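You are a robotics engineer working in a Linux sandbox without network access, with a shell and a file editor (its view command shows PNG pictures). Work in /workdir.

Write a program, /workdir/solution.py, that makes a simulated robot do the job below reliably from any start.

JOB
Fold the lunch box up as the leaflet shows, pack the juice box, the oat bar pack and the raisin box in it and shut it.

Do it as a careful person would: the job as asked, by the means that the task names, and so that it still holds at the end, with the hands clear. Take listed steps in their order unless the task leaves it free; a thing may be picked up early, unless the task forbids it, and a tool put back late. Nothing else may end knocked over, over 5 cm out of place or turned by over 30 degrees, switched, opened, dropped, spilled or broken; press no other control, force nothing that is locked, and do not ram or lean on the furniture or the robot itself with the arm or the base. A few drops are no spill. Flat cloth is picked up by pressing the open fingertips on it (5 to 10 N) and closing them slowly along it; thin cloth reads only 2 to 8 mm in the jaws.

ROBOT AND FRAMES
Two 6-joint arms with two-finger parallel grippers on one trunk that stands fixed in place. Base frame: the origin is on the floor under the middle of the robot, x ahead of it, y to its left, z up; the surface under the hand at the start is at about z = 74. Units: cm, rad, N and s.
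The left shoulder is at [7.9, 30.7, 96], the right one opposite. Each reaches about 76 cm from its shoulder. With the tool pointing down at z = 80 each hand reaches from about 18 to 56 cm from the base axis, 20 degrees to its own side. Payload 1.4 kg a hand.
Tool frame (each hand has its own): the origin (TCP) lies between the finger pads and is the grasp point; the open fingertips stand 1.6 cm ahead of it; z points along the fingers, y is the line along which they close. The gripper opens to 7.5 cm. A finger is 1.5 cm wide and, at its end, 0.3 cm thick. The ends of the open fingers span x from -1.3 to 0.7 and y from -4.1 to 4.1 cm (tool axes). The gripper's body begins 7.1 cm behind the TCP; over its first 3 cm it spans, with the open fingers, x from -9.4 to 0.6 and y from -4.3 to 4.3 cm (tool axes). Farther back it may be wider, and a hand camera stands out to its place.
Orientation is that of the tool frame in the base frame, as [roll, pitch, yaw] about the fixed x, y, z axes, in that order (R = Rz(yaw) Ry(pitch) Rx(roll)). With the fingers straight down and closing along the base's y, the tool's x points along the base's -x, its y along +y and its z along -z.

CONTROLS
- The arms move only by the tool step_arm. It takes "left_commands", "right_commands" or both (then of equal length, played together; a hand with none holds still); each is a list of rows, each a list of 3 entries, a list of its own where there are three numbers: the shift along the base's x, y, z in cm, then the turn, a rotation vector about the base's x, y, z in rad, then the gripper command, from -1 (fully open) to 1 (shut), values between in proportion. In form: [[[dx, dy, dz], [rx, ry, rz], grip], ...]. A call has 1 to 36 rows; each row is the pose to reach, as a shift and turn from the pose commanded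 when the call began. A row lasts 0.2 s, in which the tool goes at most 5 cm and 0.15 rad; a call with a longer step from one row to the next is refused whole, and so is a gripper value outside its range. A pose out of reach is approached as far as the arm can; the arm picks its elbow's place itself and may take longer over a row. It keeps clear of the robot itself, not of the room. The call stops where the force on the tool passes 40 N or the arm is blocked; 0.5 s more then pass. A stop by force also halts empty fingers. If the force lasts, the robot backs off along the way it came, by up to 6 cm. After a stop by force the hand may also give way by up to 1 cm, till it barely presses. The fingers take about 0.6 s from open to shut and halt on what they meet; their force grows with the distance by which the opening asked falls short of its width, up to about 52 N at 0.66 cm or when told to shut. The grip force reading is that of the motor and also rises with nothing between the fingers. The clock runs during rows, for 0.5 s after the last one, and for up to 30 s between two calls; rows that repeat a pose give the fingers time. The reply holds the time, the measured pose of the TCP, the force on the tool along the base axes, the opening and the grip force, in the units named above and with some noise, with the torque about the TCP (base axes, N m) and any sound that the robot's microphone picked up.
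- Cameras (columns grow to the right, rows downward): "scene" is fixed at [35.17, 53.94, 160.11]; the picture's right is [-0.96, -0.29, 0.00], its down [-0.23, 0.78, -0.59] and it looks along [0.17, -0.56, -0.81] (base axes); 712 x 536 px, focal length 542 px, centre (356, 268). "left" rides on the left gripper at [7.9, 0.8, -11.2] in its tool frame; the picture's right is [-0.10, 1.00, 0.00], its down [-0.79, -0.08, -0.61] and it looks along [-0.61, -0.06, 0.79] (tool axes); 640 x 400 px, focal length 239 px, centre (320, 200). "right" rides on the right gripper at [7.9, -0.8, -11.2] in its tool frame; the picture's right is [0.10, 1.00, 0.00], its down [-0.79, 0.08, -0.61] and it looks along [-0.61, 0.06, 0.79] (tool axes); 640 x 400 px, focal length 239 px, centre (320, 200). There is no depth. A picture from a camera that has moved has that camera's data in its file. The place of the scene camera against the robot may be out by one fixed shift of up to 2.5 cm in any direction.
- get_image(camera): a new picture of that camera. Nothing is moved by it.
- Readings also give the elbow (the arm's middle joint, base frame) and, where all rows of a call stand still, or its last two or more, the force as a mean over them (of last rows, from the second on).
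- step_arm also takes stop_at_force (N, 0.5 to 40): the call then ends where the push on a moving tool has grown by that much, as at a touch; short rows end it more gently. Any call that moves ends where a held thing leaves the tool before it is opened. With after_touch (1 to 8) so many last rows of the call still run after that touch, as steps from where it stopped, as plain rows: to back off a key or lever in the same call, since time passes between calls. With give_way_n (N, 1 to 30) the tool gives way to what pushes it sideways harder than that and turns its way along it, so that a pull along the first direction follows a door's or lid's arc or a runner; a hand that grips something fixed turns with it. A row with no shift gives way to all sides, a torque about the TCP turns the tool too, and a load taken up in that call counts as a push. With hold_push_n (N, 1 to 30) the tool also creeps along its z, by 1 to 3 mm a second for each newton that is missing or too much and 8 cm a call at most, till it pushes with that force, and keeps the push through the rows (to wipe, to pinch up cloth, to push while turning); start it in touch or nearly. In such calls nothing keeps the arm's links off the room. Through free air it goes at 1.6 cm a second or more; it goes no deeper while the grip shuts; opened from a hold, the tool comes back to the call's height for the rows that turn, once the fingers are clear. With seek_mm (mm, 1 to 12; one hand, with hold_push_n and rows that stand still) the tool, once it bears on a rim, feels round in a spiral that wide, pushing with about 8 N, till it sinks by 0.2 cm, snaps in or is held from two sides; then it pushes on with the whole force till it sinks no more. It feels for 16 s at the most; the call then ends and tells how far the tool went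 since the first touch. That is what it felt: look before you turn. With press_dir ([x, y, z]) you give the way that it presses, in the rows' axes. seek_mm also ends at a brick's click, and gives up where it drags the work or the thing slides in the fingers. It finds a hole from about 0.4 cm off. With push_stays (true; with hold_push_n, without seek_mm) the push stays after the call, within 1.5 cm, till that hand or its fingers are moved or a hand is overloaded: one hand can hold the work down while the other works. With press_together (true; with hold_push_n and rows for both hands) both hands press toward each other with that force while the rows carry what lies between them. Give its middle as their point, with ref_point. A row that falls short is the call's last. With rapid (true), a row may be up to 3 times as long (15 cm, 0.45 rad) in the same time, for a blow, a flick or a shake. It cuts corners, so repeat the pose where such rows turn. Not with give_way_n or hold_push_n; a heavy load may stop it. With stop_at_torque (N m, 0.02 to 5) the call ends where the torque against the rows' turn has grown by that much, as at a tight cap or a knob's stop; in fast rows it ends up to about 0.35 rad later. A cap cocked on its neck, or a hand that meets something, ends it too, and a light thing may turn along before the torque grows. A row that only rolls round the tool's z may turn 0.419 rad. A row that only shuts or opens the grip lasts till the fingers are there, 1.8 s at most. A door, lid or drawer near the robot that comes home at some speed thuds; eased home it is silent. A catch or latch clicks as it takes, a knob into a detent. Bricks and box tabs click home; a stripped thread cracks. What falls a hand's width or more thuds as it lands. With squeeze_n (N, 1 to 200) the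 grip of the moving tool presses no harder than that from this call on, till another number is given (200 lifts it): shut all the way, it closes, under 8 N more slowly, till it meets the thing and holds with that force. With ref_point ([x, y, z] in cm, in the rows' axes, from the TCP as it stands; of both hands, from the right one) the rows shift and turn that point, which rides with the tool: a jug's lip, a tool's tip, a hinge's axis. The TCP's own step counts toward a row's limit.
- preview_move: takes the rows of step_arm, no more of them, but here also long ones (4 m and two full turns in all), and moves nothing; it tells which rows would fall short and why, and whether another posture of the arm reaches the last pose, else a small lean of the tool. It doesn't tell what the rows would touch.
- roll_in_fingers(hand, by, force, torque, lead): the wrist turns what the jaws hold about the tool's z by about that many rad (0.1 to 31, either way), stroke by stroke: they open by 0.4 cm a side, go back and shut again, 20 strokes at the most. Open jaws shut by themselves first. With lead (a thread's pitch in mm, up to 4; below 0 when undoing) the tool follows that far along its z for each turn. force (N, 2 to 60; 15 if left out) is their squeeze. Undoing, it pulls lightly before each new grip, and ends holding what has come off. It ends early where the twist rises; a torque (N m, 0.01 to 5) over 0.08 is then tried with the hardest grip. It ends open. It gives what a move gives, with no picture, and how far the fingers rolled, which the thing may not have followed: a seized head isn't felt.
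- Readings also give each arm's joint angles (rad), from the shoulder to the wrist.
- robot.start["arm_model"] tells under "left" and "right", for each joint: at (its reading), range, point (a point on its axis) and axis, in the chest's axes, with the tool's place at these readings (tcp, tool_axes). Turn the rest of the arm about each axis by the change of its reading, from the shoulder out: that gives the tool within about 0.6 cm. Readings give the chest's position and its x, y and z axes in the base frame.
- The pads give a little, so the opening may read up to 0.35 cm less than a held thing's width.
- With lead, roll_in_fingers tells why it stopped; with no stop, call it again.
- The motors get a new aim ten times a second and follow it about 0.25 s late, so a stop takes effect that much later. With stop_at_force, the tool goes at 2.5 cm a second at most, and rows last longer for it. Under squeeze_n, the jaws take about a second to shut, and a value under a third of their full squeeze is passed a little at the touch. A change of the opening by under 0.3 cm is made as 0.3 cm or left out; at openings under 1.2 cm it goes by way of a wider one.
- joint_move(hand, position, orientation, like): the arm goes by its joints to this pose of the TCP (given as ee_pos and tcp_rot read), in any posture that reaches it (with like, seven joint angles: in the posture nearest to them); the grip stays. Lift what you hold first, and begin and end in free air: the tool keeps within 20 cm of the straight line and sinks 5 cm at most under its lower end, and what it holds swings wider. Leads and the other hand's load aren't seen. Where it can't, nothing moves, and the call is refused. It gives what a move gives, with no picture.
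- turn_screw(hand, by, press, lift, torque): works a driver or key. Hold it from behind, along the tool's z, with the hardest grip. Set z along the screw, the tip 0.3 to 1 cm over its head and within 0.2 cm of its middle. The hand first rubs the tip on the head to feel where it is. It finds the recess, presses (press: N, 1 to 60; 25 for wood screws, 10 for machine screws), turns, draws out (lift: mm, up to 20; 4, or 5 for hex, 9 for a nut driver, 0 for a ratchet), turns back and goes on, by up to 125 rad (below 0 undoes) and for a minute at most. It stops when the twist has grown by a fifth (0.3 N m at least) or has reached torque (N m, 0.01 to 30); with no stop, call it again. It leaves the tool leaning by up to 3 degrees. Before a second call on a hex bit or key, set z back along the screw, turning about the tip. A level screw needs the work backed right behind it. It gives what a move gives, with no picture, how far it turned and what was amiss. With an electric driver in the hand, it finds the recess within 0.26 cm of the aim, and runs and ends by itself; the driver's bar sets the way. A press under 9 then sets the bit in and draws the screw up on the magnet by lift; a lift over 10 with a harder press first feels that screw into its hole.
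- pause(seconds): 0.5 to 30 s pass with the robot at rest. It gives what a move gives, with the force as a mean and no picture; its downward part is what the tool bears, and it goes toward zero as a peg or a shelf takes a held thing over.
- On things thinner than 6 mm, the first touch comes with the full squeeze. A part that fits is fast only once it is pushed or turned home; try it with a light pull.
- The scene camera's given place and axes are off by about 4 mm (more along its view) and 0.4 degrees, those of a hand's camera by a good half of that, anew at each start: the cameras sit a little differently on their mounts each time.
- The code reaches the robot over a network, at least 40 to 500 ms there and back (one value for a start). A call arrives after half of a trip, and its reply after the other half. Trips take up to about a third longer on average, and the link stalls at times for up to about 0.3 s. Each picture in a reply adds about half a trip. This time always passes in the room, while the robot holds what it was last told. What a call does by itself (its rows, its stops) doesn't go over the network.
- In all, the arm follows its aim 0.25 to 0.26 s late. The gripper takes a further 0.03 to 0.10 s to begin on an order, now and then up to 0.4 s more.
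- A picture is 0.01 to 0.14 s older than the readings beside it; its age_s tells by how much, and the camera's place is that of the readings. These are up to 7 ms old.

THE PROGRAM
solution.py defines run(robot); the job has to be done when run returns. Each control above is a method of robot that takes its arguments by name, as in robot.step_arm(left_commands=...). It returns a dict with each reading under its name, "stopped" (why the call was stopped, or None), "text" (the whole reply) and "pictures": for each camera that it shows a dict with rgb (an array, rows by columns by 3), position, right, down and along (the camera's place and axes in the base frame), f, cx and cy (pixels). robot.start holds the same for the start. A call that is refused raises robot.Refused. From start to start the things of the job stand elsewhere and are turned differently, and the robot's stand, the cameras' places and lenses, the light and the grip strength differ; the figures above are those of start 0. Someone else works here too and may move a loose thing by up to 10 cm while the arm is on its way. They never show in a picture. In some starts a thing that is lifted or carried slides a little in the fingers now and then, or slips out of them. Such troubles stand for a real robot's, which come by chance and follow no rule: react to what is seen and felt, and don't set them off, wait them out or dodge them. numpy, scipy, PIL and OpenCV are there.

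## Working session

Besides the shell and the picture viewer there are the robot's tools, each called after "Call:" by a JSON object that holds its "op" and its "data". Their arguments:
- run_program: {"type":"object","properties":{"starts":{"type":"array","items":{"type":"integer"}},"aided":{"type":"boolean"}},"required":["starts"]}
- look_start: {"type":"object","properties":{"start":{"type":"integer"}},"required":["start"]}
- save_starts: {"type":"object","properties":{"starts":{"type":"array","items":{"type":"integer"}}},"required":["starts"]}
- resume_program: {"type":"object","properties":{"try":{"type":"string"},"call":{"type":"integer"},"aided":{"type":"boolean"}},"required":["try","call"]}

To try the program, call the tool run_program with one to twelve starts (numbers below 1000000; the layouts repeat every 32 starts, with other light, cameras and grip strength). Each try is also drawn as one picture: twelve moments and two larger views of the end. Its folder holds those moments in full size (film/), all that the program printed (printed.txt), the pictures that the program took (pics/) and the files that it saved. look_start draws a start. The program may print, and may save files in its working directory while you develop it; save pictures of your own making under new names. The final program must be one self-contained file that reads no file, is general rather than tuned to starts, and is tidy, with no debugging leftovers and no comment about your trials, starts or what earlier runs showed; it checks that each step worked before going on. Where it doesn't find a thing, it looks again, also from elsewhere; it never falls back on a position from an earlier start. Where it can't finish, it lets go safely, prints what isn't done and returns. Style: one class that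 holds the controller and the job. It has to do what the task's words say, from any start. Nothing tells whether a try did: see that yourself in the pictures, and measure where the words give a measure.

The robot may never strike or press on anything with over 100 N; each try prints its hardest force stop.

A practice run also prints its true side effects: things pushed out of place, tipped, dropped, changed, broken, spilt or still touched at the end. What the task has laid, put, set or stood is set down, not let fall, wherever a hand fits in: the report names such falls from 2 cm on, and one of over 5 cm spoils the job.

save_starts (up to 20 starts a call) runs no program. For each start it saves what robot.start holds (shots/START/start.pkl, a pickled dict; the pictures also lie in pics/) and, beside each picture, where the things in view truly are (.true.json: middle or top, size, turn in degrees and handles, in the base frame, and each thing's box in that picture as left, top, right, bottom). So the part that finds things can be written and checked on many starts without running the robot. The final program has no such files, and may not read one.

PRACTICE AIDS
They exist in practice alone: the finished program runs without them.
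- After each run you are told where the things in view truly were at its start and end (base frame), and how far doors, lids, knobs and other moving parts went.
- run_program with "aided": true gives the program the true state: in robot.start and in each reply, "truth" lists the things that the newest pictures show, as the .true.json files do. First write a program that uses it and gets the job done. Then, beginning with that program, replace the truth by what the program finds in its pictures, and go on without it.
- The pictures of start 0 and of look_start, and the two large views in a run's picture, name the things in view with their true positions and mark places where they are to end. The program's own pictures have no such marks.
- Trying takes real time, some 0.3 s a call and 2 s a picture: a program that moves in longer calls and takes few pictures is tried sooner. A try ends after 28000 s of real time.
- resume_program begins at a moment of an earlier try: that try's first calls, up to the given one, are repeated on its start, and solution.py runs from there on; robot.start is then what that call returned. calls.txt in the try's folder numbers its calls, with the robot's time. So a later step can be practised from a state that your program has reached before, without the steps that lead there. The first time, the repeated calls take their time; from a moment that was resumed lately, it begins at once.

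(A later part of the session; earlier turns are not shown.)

```bash
cd /workdir; wc -l src/*.py dev/*.py; cat mk; cat src/a_geom.py
```

```text
  264 src/a_geom.py
  136 src/b_vis.py
  282 src/c_core.py
   23 src/d_job.py
  185 src/e_fold.py
   50 src/z_dev.py
   15 dev/arms.py
   15 dev/body.py
   14 dev/body2.py
   45 dev/coll.py
   11 dev/e1.py
   13 dev/e2.py
   13 dev/e3.py
   18 dev/e4.py
   24 dev/e5.py
   16 dev/f1.py
   21 dev/f2.py
   29 dev/f3.py
   13 dev/f4.py
   16 dev/f5.py
   22 dev/f6.py
   31 dev/geo0.py
   36 dev/kin.py
  105 dev/lib0.py
   13 dev/off.py
   26 dev/opt.py
   13 dev/opt2.py
    7 dev/span.py
   15 dev/stiff.py
   18 dev/t1.py
   31 dev/t2.py
   30 dev/t3.py
   15 dev/t4.py
   17 dev/t5.py
   22 dev/t6.py
   12 dev/t7.py
    9 dev/t8.py
   15 dev/top.py
  125 dev/vis.py
 1765 total
#!/bin/bash
# mk name: solution.py = src parts + dev hooks + dev/name.py ; mk final: without hooks
cd /workdir
if [ "$1" = final ]; then cat src/[a-y]_*.py > solution.py; else cat src/[a-x]_*.py src/z_dev.py dev/$1.py > solution.py; fi
python3 -m py_compile solution.py
"""Fold the lunch box, pack the three snacks in it and shut it.

Lengths are in cm. The box frame has its origin in the middle of the box's floor,
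u across the blank, v towards the lid and w up. The hands' readings are off by
several degrees, so one Kalman filter estimates the arms' errors, the box's place
and its crease angles from pictures, and all moves are given in true coordinates.
"""
from collections import namedtuple
from functools import partial
from itertools import product

import cv2
import numpy as np
from scipy.spatial.distance import cdist
from scipy.spatial.transform import Rotation

TABLE = 74.0
UP = np.array([0.0, 0.0, 1.0])
HANDS = ("left", "right")

# ---------------------------------------------------------------- arms

SIGN = {"left": 1, "right": -1}
OTHER = {"left": "right", "right": "left"}
JOINT_LOW = np.array([-2.583, -1.536, 0.035, -1.536, 0.035, -2.059])
JOINT_HIGH = np.array([3.019, 2.059, 3.054, 1.536, 3.107, 2.059])
STIFFNESS = np.array([8000, 8000, 8000, 1000, 1000, 1000])  # N cm / rad
FRICTION_LAG = np.radians([0.2, 0.3, 0.2, 0.18, 0.2, 0.2])
UPPER_ARM, FOREARM, FOREARM_BEND = 26.4, np.hypot(24.5, 6.0), np.arctan2(6.0, 24.5)
FLANGE = np.array([[0.0, 0, 1], [0, 1, 0], [-1, 0, 0]])
TIP = np.array([-0.1, 0.0, 1.6])  # the end of the fingers in the tool frame
OPEN = 7.5
HOLD = 16.0  # N with which a hand holds the card down
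SLIDE_PRESS = 5.0
EDGE_PUSH = 3.5
UNDERCUT = 6.0
MIDDLE = 5.5  # v of the middle of the flat blank

NO_PUSH = np.zeros(3)

# Where the tip is to be, the tool's axes, the opening asked for and the force that the tip exerts.
# The tip is the point level with the fingers' ends that lies `offset` along the tool's y.
Aim = namedtuple("Aim", "tip axes opening push offset", defaults=(0.0, NO_PUSH, 0.0))


def raised(aim, height):
    return aim._replace(tip=aim.tip + height * UP)


def turn(axis, angle):
    c, s = np.cos(angle), np.sin(angle)
    i, j = (axis + 1) % 3, (axis + 2) % 3
    matrix = np.eye(3)
    matrix[i, i], matrix[i, j], matrix[j, i], matrix[j, j] = c, -s, s, c
    return matrix


def matrix_of(rotvec):
    return Rotation.from_rotvec(rotvec).as_matrix()


def rotvec_of(matrix):
    return Rotation.from_matrix(matrix).as_rotvec()


def heading(degrees):
    return np.array([np.cos(np.radians(degrees)), np.sin(np.radians(degrees)), 0.0])


def bearing(vector):
    return np.degrees(np.arctan2(vector[1], vector[0]))


def wrap(degrees, period=360):
    return (degrees + period / 2) % period - period / 2


def shoulder(hand):
    return np.array([6.0, 30.0 * SIGN[hand], 96.0])


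def leaning(towards, lean):
    return matrix_of(np.cross(heading(towards), UP) * np.radians(lean))


def tool_axes(facing, towards=0.0, lean=0.0):
    """The hand's camera looks along the bearing `facing`; the fingers point down, leaning `towards`."""
    return leaning(towards, lean) @ turn(2, np.radians(facing)) @ np.diag([-1.0, 1, -1])


def chain(hand, q):
    """The places of the shoulder, the elbow, the two wrist joints and the TCP, and the tool's axes."""
    s = SIGN[hand]
    axes = turn(2, -s * q[0])
    places = [shoulder(hand) + 2 * axes[:, 0]]
    for angle, link in ((q[1], (0, 0, UPPER_ARM)), (q[2] - np.pi / 2, (24.5, 0, 6)), (q[3], (7.4, 0, 0))):
        axes = axes @ turn(1, angle)
        places.append(places[-1] + axes @ link)
    axes = axes @ turn(2, s * (q[4] - np.pi / 2)) @ turn(0, -s * q[5])
    return places + [places[-1] + axes @ (16.63, 0, -4.4)], axes @ FLANGE


def forward(hand, q):
    places, axes = chain(hand, q)
    return places[-1], axes


def fingertip(place, axes, offset=0.0):
    return place + axes @ (TIP + (0, offset, 0))


def tcp_of(aim):
    return aim.tip - fingertip(0, aim.axes, aim.offset)


def inverse(hand, place, axes):
    """The joint angles for a pose of the TCP, and how many cm of reach are to spare."""
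    s = SIGN[hand]
    wrist = place - axes @ (4.4, 0, 16.63) - shoulder(hand)
    swing = np.arctan2(wrist[1], wrist[0])
    local = turn(2, -swing) @ axes @ FLANGE.T
    pitch, yaw = np.arctan2(-local[2, 0], local[0, 0]), np.arcsin(np.clip(local[1, 0], -1, 1))
    rest = (turn(1, pitch) @ turn(2, yaw)).T @ local
    out, up = np.hypot(*wrist[:2]) - 2 - 7.4 * np.cos(pitch), wrist[2] + 7.4 * np.sin(pitch)
    spare = UPPER_ARM + FOREARM - np.hypot(out, up)
    span = UPPER_ARM + FOREARM - max(spare, 0.05)
    lift = np.arccos(np.clip((UPPER_ARM**2 + span**2 - FOREARM**2) / (2 * UPPER_ARM * span), -1, 1))
    elbow = np.arccos(np.clip((UPPER_ARM**2 + FOREARM**2 - span**2) / (2 * UPPER_ARM * FOREARM), -1, 1))
    q1, q2 = np.pi / 2 - np.arctan2(up, out) - lift, np.pi - elbow + FOREARM_BEND
    roll = np.arctan2(rest[2, 1], rest[1, 1])
    return np.array([-s * swing, q1, q2, pitch - q1 - q2 + np.pi / 2, np.pi / 2 + s * yaw, -s * roll]), spare


def clear_of_trunk(hand, place, axes):
    """Whether the hand and its camera keep off the shoulder and the plate that it stands on."""
    camera, body, wrist = place + np.array([(8.2, 0, -12), (-4.4, 0, -8), (-4.4, 0, -16.6)]) @ axes.T
    from_plate = [np.linalg.norm(np.maximum(0, (p[0] - 17, abs(p[1]) - 42.6, abs(p[2] - 82.1) - 4.6))) for p in (camera, body, place)]
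    from_shoulder = np.linalg.norm(camera - shoulder(hand)), np.linalg.norm((wrist - shoulder(hand))[:2])
    return (np.r_[from_plate, from_shoulder] > (2.4, 7.7, 2.4, 10.2, 14.8)).all()


# The gripper as spheres (x, y, z, radius in the tool frame); a finger's y counts from its pad.
FINGER = np.array([(x, 0.6 * r, 1.6 - h, r) for h, flare, r in ((0.4, -0.6, 0.4), (2, -2.3, 0.5), (4, -4.2, 0.8), (6, -8.4, 1.2)) for x in np.linspace(0, flare, 1 + int(h))])
PALM = np.array(
    [(x, y, -8, 1.6) for x in (-8, -4.4, -1) for y in (-3, 0, 3)] + [(-4.4, 0, z, 3.3) for z in (-11.5, -14.5)] + [(x, 0, -12, 1.6) for x in (1, 3.5, 6, 8.2)]
)


def spheres(hand, aim):
    """The hand and the forearm as spheres; those of the arm include the margin that the robot keeps."""
    gripper = np.vstack([PALM] + [(FINGER + (0, aim.opening / 2, 0, 0)) * (1, s, 1, 1) for s in (-1, 1)])
    gripper[:, :3] = gripper[:, :3] @ aim.axes.T + tcp_of(aim)
    _, elbow, bend, wrist, _ = chain(hand, inverse(hand, tcp_of(aim), aim.axes)[0])[0]
    across = np.cross(wrist - bend, np.cross(UP, wrist - shoulder(hand)))
    motor = wrist + np.outer((-3, 0, 3.6), across / np.linalg.norm(across))
    return np.vstack([gripper, np.c_[np.vstack([motor, np.linspace(elbow, bend, 7)]), np.full(10, 5.5)]])


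def gap_between(a, b):
    return (cdist(a[:, :3], b[:, :3]) - a[:, 3:] - b[:, 3]).min()


def jacobian(function, x, step=1e-4):
    at = function(x)
    return np.array([(function(x + d) - at) / step for d in np.eye(len(x)) * step]).T


# ---------------------------------------------------------------- the blank

Panel = namedtuple("Panel", "parent hinge outward outline")
PANELS = []


def add_panel(parent, hinge, outward, outline, su=1, sv=1):
    flip = np.array([su, sv], float)
    PANELS.append(Panel(parent, hinge * flip, outward * flip, outline * flip))
    return len(PANELS) - 1


def symmetric(*half):
    return list(half) + [(-u, v) for u, v in half[::-1]]


FLOOR = add_panel(None, (0, 0), (0, 1), symmetric((8.6, -6.7), (8.6, 6.7)))
SIDE = {s: add_panel(FLOOR, (8.6, 0), (1, 0), [(8.6, -6.47), (14.8, -6.47), (14.8, 6.47), (8.6, 6.47)], s) for s in (-1, 1)}
EAR = {
    (s, t): add_panel(SIDE[s], (0, 6.47), (0, 1), [(8.8, 6.47), (14.68, 6.47), (14.68, 10.45), (13.7, 12.4), (8.8, 12.4)], s, t)
    for s in (-1, 1)
    for t in (-1, 1)
}
FRONT = add_panel(FLOOR, (0, -6.7), (0, -1), symmetric((8.6, -12.92), (8.6, -6.7)))
RIM = add_panel(FRONT, (0, -12.92), (0, -1), symmetric((8.4, -13.39), (8.4, -12.92)))
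INNER = add_panel(RIM, (0, -13.39), (0, -1), symmetric((8.14, -19.52), (8.38, -13.39)))
BACK = add_panel(FLOOR, (0, 6.7), (0, 1), symmetric((8.6, 6.7), (8.6, 12.91)))
LID = add_panel(BACK, (0, 12.91), (0, 1), symmetric((8.25, 12.91), (8.25, 25.61)))
WING_OUTLINE = [(8.25, 13.3), (9.4, 13.6), (11.01, 15), (12.48, 17), (13.77, 19.7), (13.77, 23.2), (8.25, 25.3)]
WING = {s: add_panel(LID, (8.25, 0), (1, 0), WING_OUTLINE, s) for s in (-1, 1)}
FLAP = add_panel(LID, (0, 25.61), (0, 1), symmetric((7.88, 25.61), (6.65, 31.2)))


def panel_frames(angles):
    """For each panel the turn and shift that carry it from the flat blank to its folded place."""
    turns, shifts = np.tile(np.eye(3), (len(PANELS), 1, 1)), np.tile([0, 0, 0.08], (len(PANELS), 1))
    for i, (parent, hinge, (a, b), _) in enumerate(PANELS[1:], 1):
        cross, angle, hinge = np.array([[0, 0, -a], [0, 0, -b], [a, b, 0]]), np.radians(angles[i]), np.append(hinge, 0)
        fold = np.eye(3) + np.sin(angle) * cross + (1 - np.cos(angle)) * cross @ cross
        turns[i], shifts[i] = turns[parent] @ fold, shifts[parent] + turns[parent] @ (hinge - fold @ hinge)
    return turns, shifts


def sample_outlines(spacing=0.6):
    """Points on the panels' edges (panel, is a crease, u, v, along, inward), and each panel's bounding lines."""
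    samples, bounds = [], []
    for i, panel in enumerate(PANELS):
        lines = []
        for a, b in zip(panel.outline, np.roll(panel.outline, -1, 0)):
            length = np.linalg.norm(b - a)
            along = (b - a) / length
            inward = np.array([-along[1], along[0]])
            inward *= np.sign(inward @ (panel.outline.mean(0) - a))
            lines.append([*inward, -inward @ a])
            creases = [k for k, p in enumerate(PANELS) if k and i in (k, p.parent) and np.abs((np.array([a, b]) - p.hinge) @ p.outward).max() < 0.01]
            count = max(1, int(length / spacing))
            if creases in ([], [i]):
                samples += [[i, len(creases), *(a + (b - a) * (k + 0.5) / count), *along, *inward] for k in range(count)]
        bounds.append(np.array(lines))
    samples += [[FLOOR, 0, s * u, -6.25, 1, 0, 0, 0] for s in (-1, 1) for u in np.arange(3.2, 6.4, 0.4)]  # the tabs' slots
    return np.array(samples), bounds


SAMPLES, PANEL_BOUNDS = sample_outlines()
SAMPLE_PANEL = SAMPLES[:, 0].astype(int)


def folded_samples(angles):
    turns, shifts = panel_frames(angles)
    plane = turns[SAMPLE_PANEL][:, :, :2]
    return np.einsum("nij,nj->ni", plane, SAMPLES[:, 2:4]) + shifts[SAMPLE_PANEL], np.einsum("nij,nj->ni", plane, SAMPLES[:, 4:6])


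def in_sight(angles, points, eye):
    """Which samples show as an edge from `eye`: not on a flat crease and not behind another panel."""
    shown = (SAMPLES[:, 1] == 0) | (np.abs(angles[SAMPLE_PANEL]) > 30)
    distance = np.linalg.norm(points - eye, axis=1)
    for i, (axes, shift, bounds) in enumerate(zip(*panel_frames(angles), PANEL_BOUNDS)):
        e, p = (eye - shift) @ axes, (points - shift) @ axes
        part = e[2] / (e[2] - p[:, 2] + 1e-9)
        hit = e[:2] + part[:, None] * (p[:, :2] - e[:2])
        inside = (hit @ bounds[:, :2].T + bounds[:, 2]).min(1) > -0.03
        shown &= ~(inside & (part > 0) & ((1 - part) * distance > 0.35) & (SAMPLE_PANEL != i))
    return shown


def gap_to_card(balls, angles):
    """The least distance from spheres (box frame) to the panels that stand off the table."""
    gaps = [np.inf]
    for axes, shift, bounds, panel in zip(*panel_frames(angles), PANEL_BOUNDS, PANELS):
        if (panel.outline @ axes[2, :2] + shift[2]).max() > 1:
            p = (balls[:, :3] - shift) @ axes
            beyond = np.maximum(0, -(p[:, :2] @ bounds[:, :2].T + bounds[:, 2]).min(1))
            gaps.append((np.hypot(beyond, p[:, 2]) - balls[:, 3]).min())
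    return min(gaps)
```

```bash
cd /workdir; cat src/b_vis.py; cat src/c_core.py
```

```text
# ---------------------------------------------------------------- pictures

# A picture with its camera's place, axes (right, down, along), focal length and centre.
View = namedtuple("View", "rgb eye axes focal centre")
TABLE_WARMTH, TABLE_GREENNESS = -0.2, 0.05


def project(view, points):
    local = (points - view.eye) @ view.axes
    return local[..., :2] / np.maximum(local[..., 2:], 1.0) * view.focal + view.centre


def read_at(image, pixels):
    pixels = pixels.astype(np.float32)
    return cv2.remap(image, pixels[..., 0], pixels[..., 1], cv2.INTER_LINEAR)


def blur(image, sigma):
    return cv2.GaussianBlur(image.astype(np.float32), (0, 0), sigma)


def grow(mask, size):
    return cv2.dilate(mask.astype(np.uint8), np.ones((size, size))) > 0


def tints(rgb, sigma):
    """Warmth (red against blue), greenness and lightness, all as logarithms."""
    red, green, blue = np.log(blur(rgb, sigma) + 10).transpose(2, 0, 1)
    return red - blue, green - (red + blue) / 2, (red + green + blue) / 3


def white_balance(rgb):
    """The gains that give the table, the bluest large thing in a picture, a standard colour."""
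    warmth, greenness, light = tints(rgb, 3)
    lit = light > np.log(60)
    table = lit & (warmth < np.percentile(warmth[lit], 3) + 0.08)
    warm, green = TABLE_WARMTH - np.median(warmth[table]), TABLE_GREENNESS - np.median(greenness[table])
    return np.exp([warm / 2, green, -warm / 2]).astype(np.float32)


def search_box(view, angles, xs, ys, yaws):
    """The pose, out of a grid, at which the most free edges have card inside and table outside; and that share."""
    warmth = tints(view.rgb, 1.5)[0]
    card = np.clip((warmth - 0.25) / 0.15, 0, 1) - np.clip((0.02 - warmth) / 0.1, 0, 1)
    free = np.flatnonzero(SAMPLES[:, 1] == 0)[::3]
    points, inward = folded_samples(angles)[0][free], (panel_frames(angles)[0][SAMPLE_PANEL[free]][:, :, :2] @ SAMPLES[free, 6:8, None])[..., 0]
    places = np.array([(x, y, TABLE) for x in xs for y in ys])
    scores = []
    for yaw in yaws:
        inside, outside = (read_at(card, project(view, places[:, None] + (points + d * inward) @ turn(2, np.radians(yaw)).T)) for d in (1.5, -1.5))
        scores.append((inside - outside + np.minimum(inside, 0)).mean(1) / 2)
    k, i = np.unravel_index(np.argmax(scores), np.shape(scores))
    return np.append(places[i, :2], yaws[k]), scores[k][i]


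def edge_maps(rgb):
    """Edge direction (as a doubled angle), edge strength, how far to trust it, and where the grippers are not."""
    warmth, _, light = tints(rgb, 0.7)
    tensor = 0
    for channel in (light, 0.6 * warmth):
        gx, gy = cv2.Scharr(channel, -1, 1, 0) / 32, cv2.Scharr(channel, -1, 0, 1) / 32
        tensor = tensor + np.dstack([gx * gx - gy * gy, 2 * gx * gy])
    tensor = blur(tensor, 1.0)
    energy = np.linalg.norm(tensor, axis=2) + 1e-12
    gripper = (light < np.log(85)) & (np.abs(blur(warmth, 1.5) - 0.05) < 0.16)
    clear = ~grow(~grow(~gripper, 5), 9)
    trust = energy / (energy + 0.025**2) * clear * grow(blur(warmth, 1.0) > 0.27, 7)
    return tensor / energy[..., None], np.sqrt(energy), trust.astype(np.float32), clear.astype(np.float32)


Fit = namedtuple("Fit", "change information matched expected")


def fit_box(view, angles, cov):
    """Fit the folded outline to a picture taken from `view` (box frame).

    The unknowns, with the prior `cov`, are the camera's turn and shift and the change of each crease.
    Returns them with their information matrix, and each panel's matched and expected edge points.
    """
    direction, strength, trust, clear = edge_maps(view.rgb)
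    rng, prior = np.random.default_rng(0), np.linalg.inv(cov)

    def edges(x):
        moved = view._replace(eye=view.eye + x[3:6], axes=matrix_of(x[:3]) @ view.axes)
        points, along = folded_samples(angles + x[6:])
        pixels = project(moved, points)
        return pixels, project(moved, points + 0.3 * along) - pixels, points

    def linearise(x):
        pixels, along, points = edges(x)
        length = np.linalg.norm(along, axis=1)
        keep = in_sight(angles + x[6:], points, view.eye + x[3:6]) & (length > 0.25)
        keep &= ((pixels > 2) & (pixels < np.array(trust.shape[::-1]) - 3)).all(1)
        normal = (along[keep] / length[keep, None])[:, ::-1] * [1, -1]
        slope = jacobian(lambda y: (edges(y)[0][keep] * normal).sum(1), x, 1e-3)
        doubled = np.c_[normal[:, 0] ** 2 - normal[:, 1] ** 2, 2 * normal[:, 0] * normal[:, 1]]
        return pixels[keep], normal, doubled[:, None], slope, keep

    x, spread = np.zeros(len(cov)), cov
    for sigma in (7, 5, 4, 3, 2):  # coarse: sample the unknowns on ever sharper edge maps
        pixels, normal, doubled, slope, keep = linearise(x)
        if len(pixels) < 20:
            return None
        across = pixels[:, None] + np.arange(-60, 61)[:, None] * normal[:, None]
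        profile = (read_at(blur(direction * trust[..., None], sigma) * sigma / 2, across) * doubled).sum(2)
        mean = np.zeros(len(x))
        for _ in range(3):
            tries = mean + rng.standard_normal((1500, len(x))) @ np.linalg.cholesky(spread).T
            score = profile[np.arange(len(pixels)), np.clip(np.rint(tries @ slope.T).astype(int) + 60, 0, 120)].sum(1)
            best = tries[np.argsort(((x + tries) @ prior * (x + tries)).sum(1) - score)[:100]]
            mean, spread = best[:30].mean(0), 0.8 * np.cov(best.T) + 0.25 * spread
        x = x + mean
    offsets = np.arange(-8, 8.1, 0.5)
    for reach in (5, 4, 3, 2.5, 2, 2):  # fine: robust least squares on the nearest edges
        pixels, normal, doubled, slope, keep = linearise(x)
        if len(pixels) < 20:
            return None
        across = pixels[:, None] + offsets[:, None] * normal[:, None]
        edge, aligned = read_at(strength, across), np.clip((read_at(direction, across) * doubled).sum(2), 0, 1)
        peak = (edge >= np.roll(edge, 1, 1)) & (edge > np.roll(edge, -1, 1)) & (np.abs(offsets) < 8)
        score = read_at(trust, across) * aligned**3 * peak * np.exp(-0.5 * (offsets / reach) ** 2)
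        rows, k = np.arange(len(pixels)), score.argmax(1)
        before, at, after = edge[rows, k - 1], edge[rows, k], edge[rows, k + 1]
        miss = offsets[k] + 0.25 * np.clip((before - after) / np.minimum(before - 2 * at + after, -1e-9), -1, 1)
        step = np.zeros(len(x))
        for _ in range(4):
            weight = score[rows, k] / (1 + (2.5 * (miss - slope @ step) / reach) ** 2) / 2.5**2
            information = slope.T @ (slope * weight[:, None])
            step = np.linalg.solve(information + prior, slope.T @ (weight * miss) - prior @ x)
        x = x + step
    matched = (score[rows, k] > 0.3) & (np.abs(miss - slope @ step) < 1.6)
    expected = read_at(clear, pixels[None])[0] > 0.5
    fit_box.debug = (edges(x)[0][keep], matched, expected)
    return Fit(x, information, *(np.bincount(SAMPLE_PANEL[keep], m, len(PANELS)) for m in (matched, expected)))


# ---------------------------------------------------------------- the filter's state

SPREADS = []


def add_state(*spreads):
    SPREADS.extend(spreads)
    return np.arange(len(SPREADS) - len(spreads), len(SPREADS))


BOX = add_state(2.0, 2.0, 4.0)  # x, y and the turn in degrees
CREASES = add_state(*[0.3] * len(PANELS))  # degrees
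OFFSETS = {h: add_state(*np.radians([0.5, 0.7, 0.7, 3.5, 1.5, 2.5])) for h in HANDS}  # true joints less their readings
SHIFT = {h: add_state(0.4, 0.3, 0.6) for h in HANDS}
LOCAL = {h: add_state(0.007, 0.007, 0.007, 0.15, 0.15, 0.15) for h in HANDS}  # what holds only near one posture
MOUNT = {h: add_state(0.004, 0.004, 0.004, 0.2, 0.2, 0.2) for h in HANDS}  # a camera's turn and shift
MOUNT["scene"] = add_state(0.006, 0.006, 0.006, 1.2, 1.2, 1.2)
SPREADS = np.array(SPREADS)


class Failed(Exception):
    """A step could not be done."""


class LunchBoxJob:
    def __init__(self, robot):
        self.robot = robot
        self.reading = robot.start
        self.state, self.cov = np.zeros(len(SPREADS)), np.diag(SPREADS**2)
        self.aim, self.sent, self.joints, self.lag, self.camera_in_tool, self.pictured_at = {}, {}, {}, {}, {}, {}
        self.gains = {camera: white_balance(picture["rgb"]) for camera, picture in robot.start["pictures"].items()}
        for hand in HANDS:
            self.take_over(hand, OPEN)
            place, axes = self.sent[hand]
            view = self.view_of(robot.start["pictures"][hand])
            self.camera_in_tool[hand] = (view.eye - place) @ axes, axes.T @ view.axes
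            self.pictured_at[hand] = self.joints[hand]

    # ------------------------------------------------------------ moving

    def true_pose(self, hand, joints, state):
        place, axes = forward(hand, joints + state[OFFSETS[hand]])
        return place + self.hand_shift(hand, state), matrix_of(state[LOCAL[hand][:3]]) @ axes

    @staticmethod
    def hand_shift(hand, state):
        """A wrist offset barely moves the TCP with the arm straight ahead, hence the term in x."""
        return state[SHIFT[hand]] + state[LOCAL[hand][3:]] + (27 * state[OFFSETS[hand][3]], 0, -0.45)

    def joints_for(self, hand, aim):
        place = tcp_of(aim) - self.hand_shift(hand, self.state)
        joints, spare = inverse(hand, place, matrix_of(-self.state[LOCAL[hand][:3]]) @ aim.axes)
        return joints - self.state[OFFSETS[hand]], spare

    def can_reach(self, hand, aim):
        joints, spare = self.joints_for(hand, aim)
        in_range = (joints > JOINT_LOW + 0.04).all() and (joints < JOINT_HIGH - 0.04).all()
        return spare > 1.0 and in_range and clear_of_trunk(hand, *forward(hand, joints))

    def read_pose(self, hand):
        return np.array(self.reading[hand + "_ee_pos"]), Rotation.from_euler("xyz", self.reading[hand + "_tcp_rot"]).as_matrix()

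    def where(self, hand, offset=0.0):
        """Where the tip truly is, and the tool's axes."""
        place, axes = self.true_pose(hand, inverse(hand, *self.read_pose(hand))[0], self.state)
        return fingertip(place, axes, offset), axes

    def take_over(self, hand, opening):
        """Go on from where the hand has come to rest."""
        self.sent[hand] = self.read_pose(hand)
        self.joints[hand], self.lag[hand] = inverse(hand, *self.sent[hand])[0], np.zeros(6)
        self.aim[hand] = Aim(*self.where(hand), opening)

    def between(self, hand, start, end, count):
        """Aims on the straight line to `end`; the tool turns as the joints would turn it."""
        a, b = (inverse(hand, tcp_of(aim), aim.axes)[0] for aim in (start, end))
        aims = []
        for part in np.arange(1, count) / count:
            mixed = Aim(*(p + (q - p) * part for p, q in zip(start, end)))
            aims.append(mixed._replace(axes=forward(hand, a + (b - a) * part)[1]))
        return aims + [end]

    def rows_needed(self, hand, start, end, speed):
        axes = [start.axes] + [aim.axes for aim in self.between(hand, start, end, 4)]
        swing = 4 * max(np.linalg.norm(rotvec_of(b @ a.T)) for a, b in zip(axes, axes[1:]))
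        needs = np.linalg.norm(tcp_of(end) - tcp_of(start)) / speed, swing / 0.12, abs(end.opening - start.opening) / 2.5, np.linalg.norm(end.push - start.push) / (3 * min(speed, 2))
        return max(1, int(np.ceil(max(needs))))

    def command_for(self, hand, aim):
        """The pose to send: past the aim by the joints' friction, and by their give under the wanted push."""
        joints = self.joints_for(hand, aim)[0]
        self.lag[hand] = np.clip(self.lag[hand] + joints - self.joints[hand], -FRICTION_LAG, FRICTION_LAG)
        self.joints[hand] = joints
        if aim.push.any():
            joints = joints + aim.push @ jacobian(lambda q: fingertip(*forward(hand, q), aim.offset), joints) / STIFFNESS
        return forward(hand, np.clip(joints + self.lag[hand], JOINT_LOW, JOINT_HIGH))

    def move(self, paths, speed=3.5, rest=0, **options):
        """Take each hand through its list of aims, the hands in step, at `speed` cm a row."""
        aims = {hand: [self.aim[hand]] for hand in paths}
        for k in range(max(map(len, paths.values()))):
            ends = {hand: path[min(k, len(path) - 1)] for hand, path in paths.items()}
            count = max(self.rows_needed(hand, aims[hand][-1], end, speed) for hand, end in ends.items())
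            for hand, end in ends.items():
                aims[hand] += self.between(hand, aims[hand][-1], end, count)
        rows = [dict(zip(aims, row)) for row in zip(*aims.values())][1:]
        rows += rows[-1:] * rest
        commands, last = [], {hand: self.sent[hand] for hand in paths}
        for row in rows:
            poses = {hand: self.command_for(hand, aim) for hand, aim in row.items()}
            steps = {h: (poses[h][0] - last[h][0], rotvec_of(poses[h][1] @ last[h][1].T)) for h in paths}
            count = int(max(max(np.linalg.norm(shift) / 4.9, np.linalg.norm(spin) / 0.148) for shift, spin in steps.values())) + 1
            for part in np.arange(1, count + 1) / count:
                commands.append({h: (last[h][0] + part * shift, matrix_of(part * spin) @ last[h][1], row[h]) for h, (shift, spin) in steps.items()})
            last = poses
        for k in range(0, len(commands), 36):
            if not self.send(commands[k : k + 36], options):
                raise Failed("a move was cut short")

    def send(self, commands, options):
        calls = {}
        for hand in commands[0]:
            origin, origin_axes = self.sent[hand]
            calls[hand + "_commands"] = [
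                [(place - origin).tolist(), rotvec_of(axes @ origin_axes.T).tolist(), float(1 - 2 * aim.opening / OPEN)]
                for place, axes, aim in (command[hand] for command in commands)
            ]
        self.reading = self.robot.step_arm(**calls, **options)
        cut_short = bool(self.reading["stopped"]) or any("out of reach" in key for key in self.reading)
        for hand, (place, axes, aim) in commands[-1].items():
            self.sent[hand], self.aim[hand] = (place, axes), aim
            if cut_short:
                self.take_over(hand, aim.opening)
        return not cut_short

    def route(self, hand, end, height):
        """The aims that take a hand up to `height` above the table, across and down to `end`."""
        start = self.aim[hand]._replace(push=NO_PUSH)
        over = [aim._replace(tip=np.append(aim.tip[:2], max(aim.tip[2], TABLE + height)), push=NO_PUSH) for aim in (start, end)]
        return [start, *over, end]

    # ------------------------------------------------------------ the box's frame

    @property
    def angles(self):
        return self.state[CREASES]

    def at(self, u, v, w=0.0):
        x, y, yaw = self.state[BOX]
        return turn(2, np.radians(yaw)) @ (u, v, w) + (x, y, TABLE)

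    def in_box_frame(self, point):
        return (point - self.at(0, 0)) @ turn(2, np.radians(self.state[BOX[2]]))

    def pose(self, hand, spot, facing, towards=0.0, lean=0.0, opening=0.0, push=NO_PUSH):
        """An aim given in the box's frame."""
        yaw = self.state[BOX[2]]
        return self.within_reach(hand, Aim(self.at(*spot), tool_axes(facing + yaw, towards + yaw, lean), opening, turn(2, np.radians(yaw)) @ push))

    def within_reach(self, hand, aim):
        """The aim, with the fingers leaning outward as far as the arm needs to get there."""
        outward = bearing(aim.tip - shoulder(hand))
        for lean in range(0, 70, 2):
            leant = aim._replace(axes=leaning(outward, lean) @ aim.axes)
            if self.can_reach(hand, leant):
                return leant
        raise Failed(f"the {hand} hand cannot reach {aim.tip.round(1)}")

    # ------------------------------------------------------------ looking

    @staticmethod
    def view_of(picture):
        axes = np.array([picture["right"], picture["down"], picture["along"]], float).T
        u, _, vt = np.linalg.svd(axes)
        return View(picture["rgb"], np.array(picture["position"], float), u @ vt, picture["f"], np.array([picture["cx"], picture["cy"]]) - 0.5)

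    def picture(self, camera):
        """A new picture, with its camera where the readings put it."""
        view = self.view_of(self.robot.get_image(camera=camera)["pictures"][camera])
        view = view._replace(rgb=view.rgb * self.gains[camera])
        if camera in HANDS:
            joints = self.joints_behind(camera, view)
            kept = np.exp(-np.linalg.norm(joints - self.pictured_at[camera]) / 0.7)
            self.pictured_at[camera], local = joints, LOCAL[camera]
            self.state[local] *= kept
            self.cov[local] *= kept
            self.cov[:, local] *= kept
            self.cov[local, local] += (1 - kept**2) * SPREADS[local] ** 2
        return view

    def joints_behind(self, hand, view):
        eye, axes = self.camera_in_tool[hand]
        tool = view.axes @ axes.T
        return inverse(hand, view.eye - tool @ eye, tool)[0]

    def corrected(self, camera, view, state):
        """The view with its camera where it truly is."""
        mount = state[MOUNT[camera]]
        if camera == "scene":
            return view._replace(eye=view.eye + mount[3:], axes=matrix_of(mount[:3]) @ view.axes)
        eye, axes = self.camera_in_tool[camera]
        place, tool = self.true_pose(camera, self.joints_behind(camera, view), state)
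        return view._replace(eye=place + tool @ (eye + mount[3:]), axes=tool @ matrix_of(mount[:3]) @ axes)

    def seen_from_box(self, camera, view, state):
        view, box = self.corrected(camera, view, state), turn(2, np.radians(state[BOX[2]]))
        return view._replace(eye=(view.eye - (*state[BOX[:2]], TABLE)) @ box, axes=box.T @ view.axes)

    def absorb(self, slope, change, information):
        """Update the filter from the fitted `change` of quantities that depend on the state by `slope`."""
        cov = slope @ self.cov @ slope.T
        gain = self.cov @ slope.T @ np.linalg.inv(cov)
        self.state += gain @ change
        self.cov -= gain @ (cov - np.linalg.inv(np.linalg.inv(cov) + information)) @ gain.T
        self.cov = (self.cov + self.cov.T) / 2

    def expect(self, index, value, spread):
        """Forget what is known of some entries of the state in favour of a guess."""
        self.state[index] = value
        self.cov[index], self.cov[:, index] = 0, 0
        self.cov[index, index] = np.square(spread)

    def loosen(self, shift, spin):
        """The box may have slid by about `shift` cm and `spin` degrees."""
        self.cov[BOX, BOX] += np.square([shift, shift, spin])

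    def fit_view(self, camera, view):
        """The fit of the box to a picture, how its unknowns depend on the state, and how well it matches (0 to 1)."""
        seen = self.seen_from_box(camera, view, self.state)

        def unknowns(state):
            other = self.seen_from_box(camera, view, state)
            return np.r_[rotvec_of(other.axes @ seen.axes.T), other.eye, state[CREASES]]

        slope = jacobian(unknowns, self.state)
        cov = slope @ self.cov @ slope.T
        fit = fit_box(seen, self.angles, cov)
        if fit is None or fit.change @ np.linalg.solve(cov, fit.change) > 45:
            return None, None, 0.0
        return fit, slope, fit.matched.sum() / max(fit.expected.sum(), 50)

    def measure(self, camera, view):
        """Update the filter from a picture. If the box isn't where it was, search round there for it."""
        fit, slope, match = self.fit_view(camera, view)
        if match < 0.75:
            state, cov = self.state.copy(), self.cov.copy()
            grid = [state[i] + np.arange(-span, span + 1, step) for i, span, step in zip(BOX, (14, 14, 44), (2, 2, 4))]
            self.expect(BOX, search_box(self.corrected(camera, view, state), self.angles, *grid)[0], (1.5, 1.5, 3.5))
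            anew = self.fit_view(camera, view)
            if anew[2] > max(match + 0.1, 0.65):
                fit, slope, match = anew
            else:
                self.state, self.cov = state, cov
        if match < 0.6:
            return None
        self.absorb(slope, fit.change, fit.information)
        return fit

    def look(self, camera):
        return self.measure(camera, self.picture(camera))

    def find_fingertips(self, hand, views):
        """Calibrate a hand camera's mount on the tips of the open fingers, dark in all of `views`."""
        brightest = np.max([view.rgb.mean(2) for view in views], 0)
        eye, axes = self.camera_in_tool[hand]

        def tips(state):
            mount = state[MOUNT[hand]]
            view = views[0]._replace(eye=eye + mount[3:], axes=matrix_of(mount[:3]) @ axes)
            return project(view, np.array([[0.53, -3.97, 1.6], [0.53, 3.97, 1.6]])).ravel()

        found = []
        for column, row in np.rint(tips(self.state)).astype(int).reshape(2, 2):
            window = brightest[row - 16 : row + 24, column - 16 : column + 17]
            dark = window < (np.percentile(window, 5) + np.median(window)) / 2
            top = np.argmax(dark.sum(1) >= 2)
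            found += [column - 16 + np.nonzero(dark[top : top + 4])[1].mean(), row - 16 + top]
        miss, slope = found - tips(self.state), jacobian(tips, self.state)
        if np.abs(miss).max() < 15:
            cov = slope @ self.cov @ slope.T
            self.absorb(slope, cov @ np.linalg.solve(cov + 0.5 * np.eye(4), miss), 2 * np.eye(4))
```

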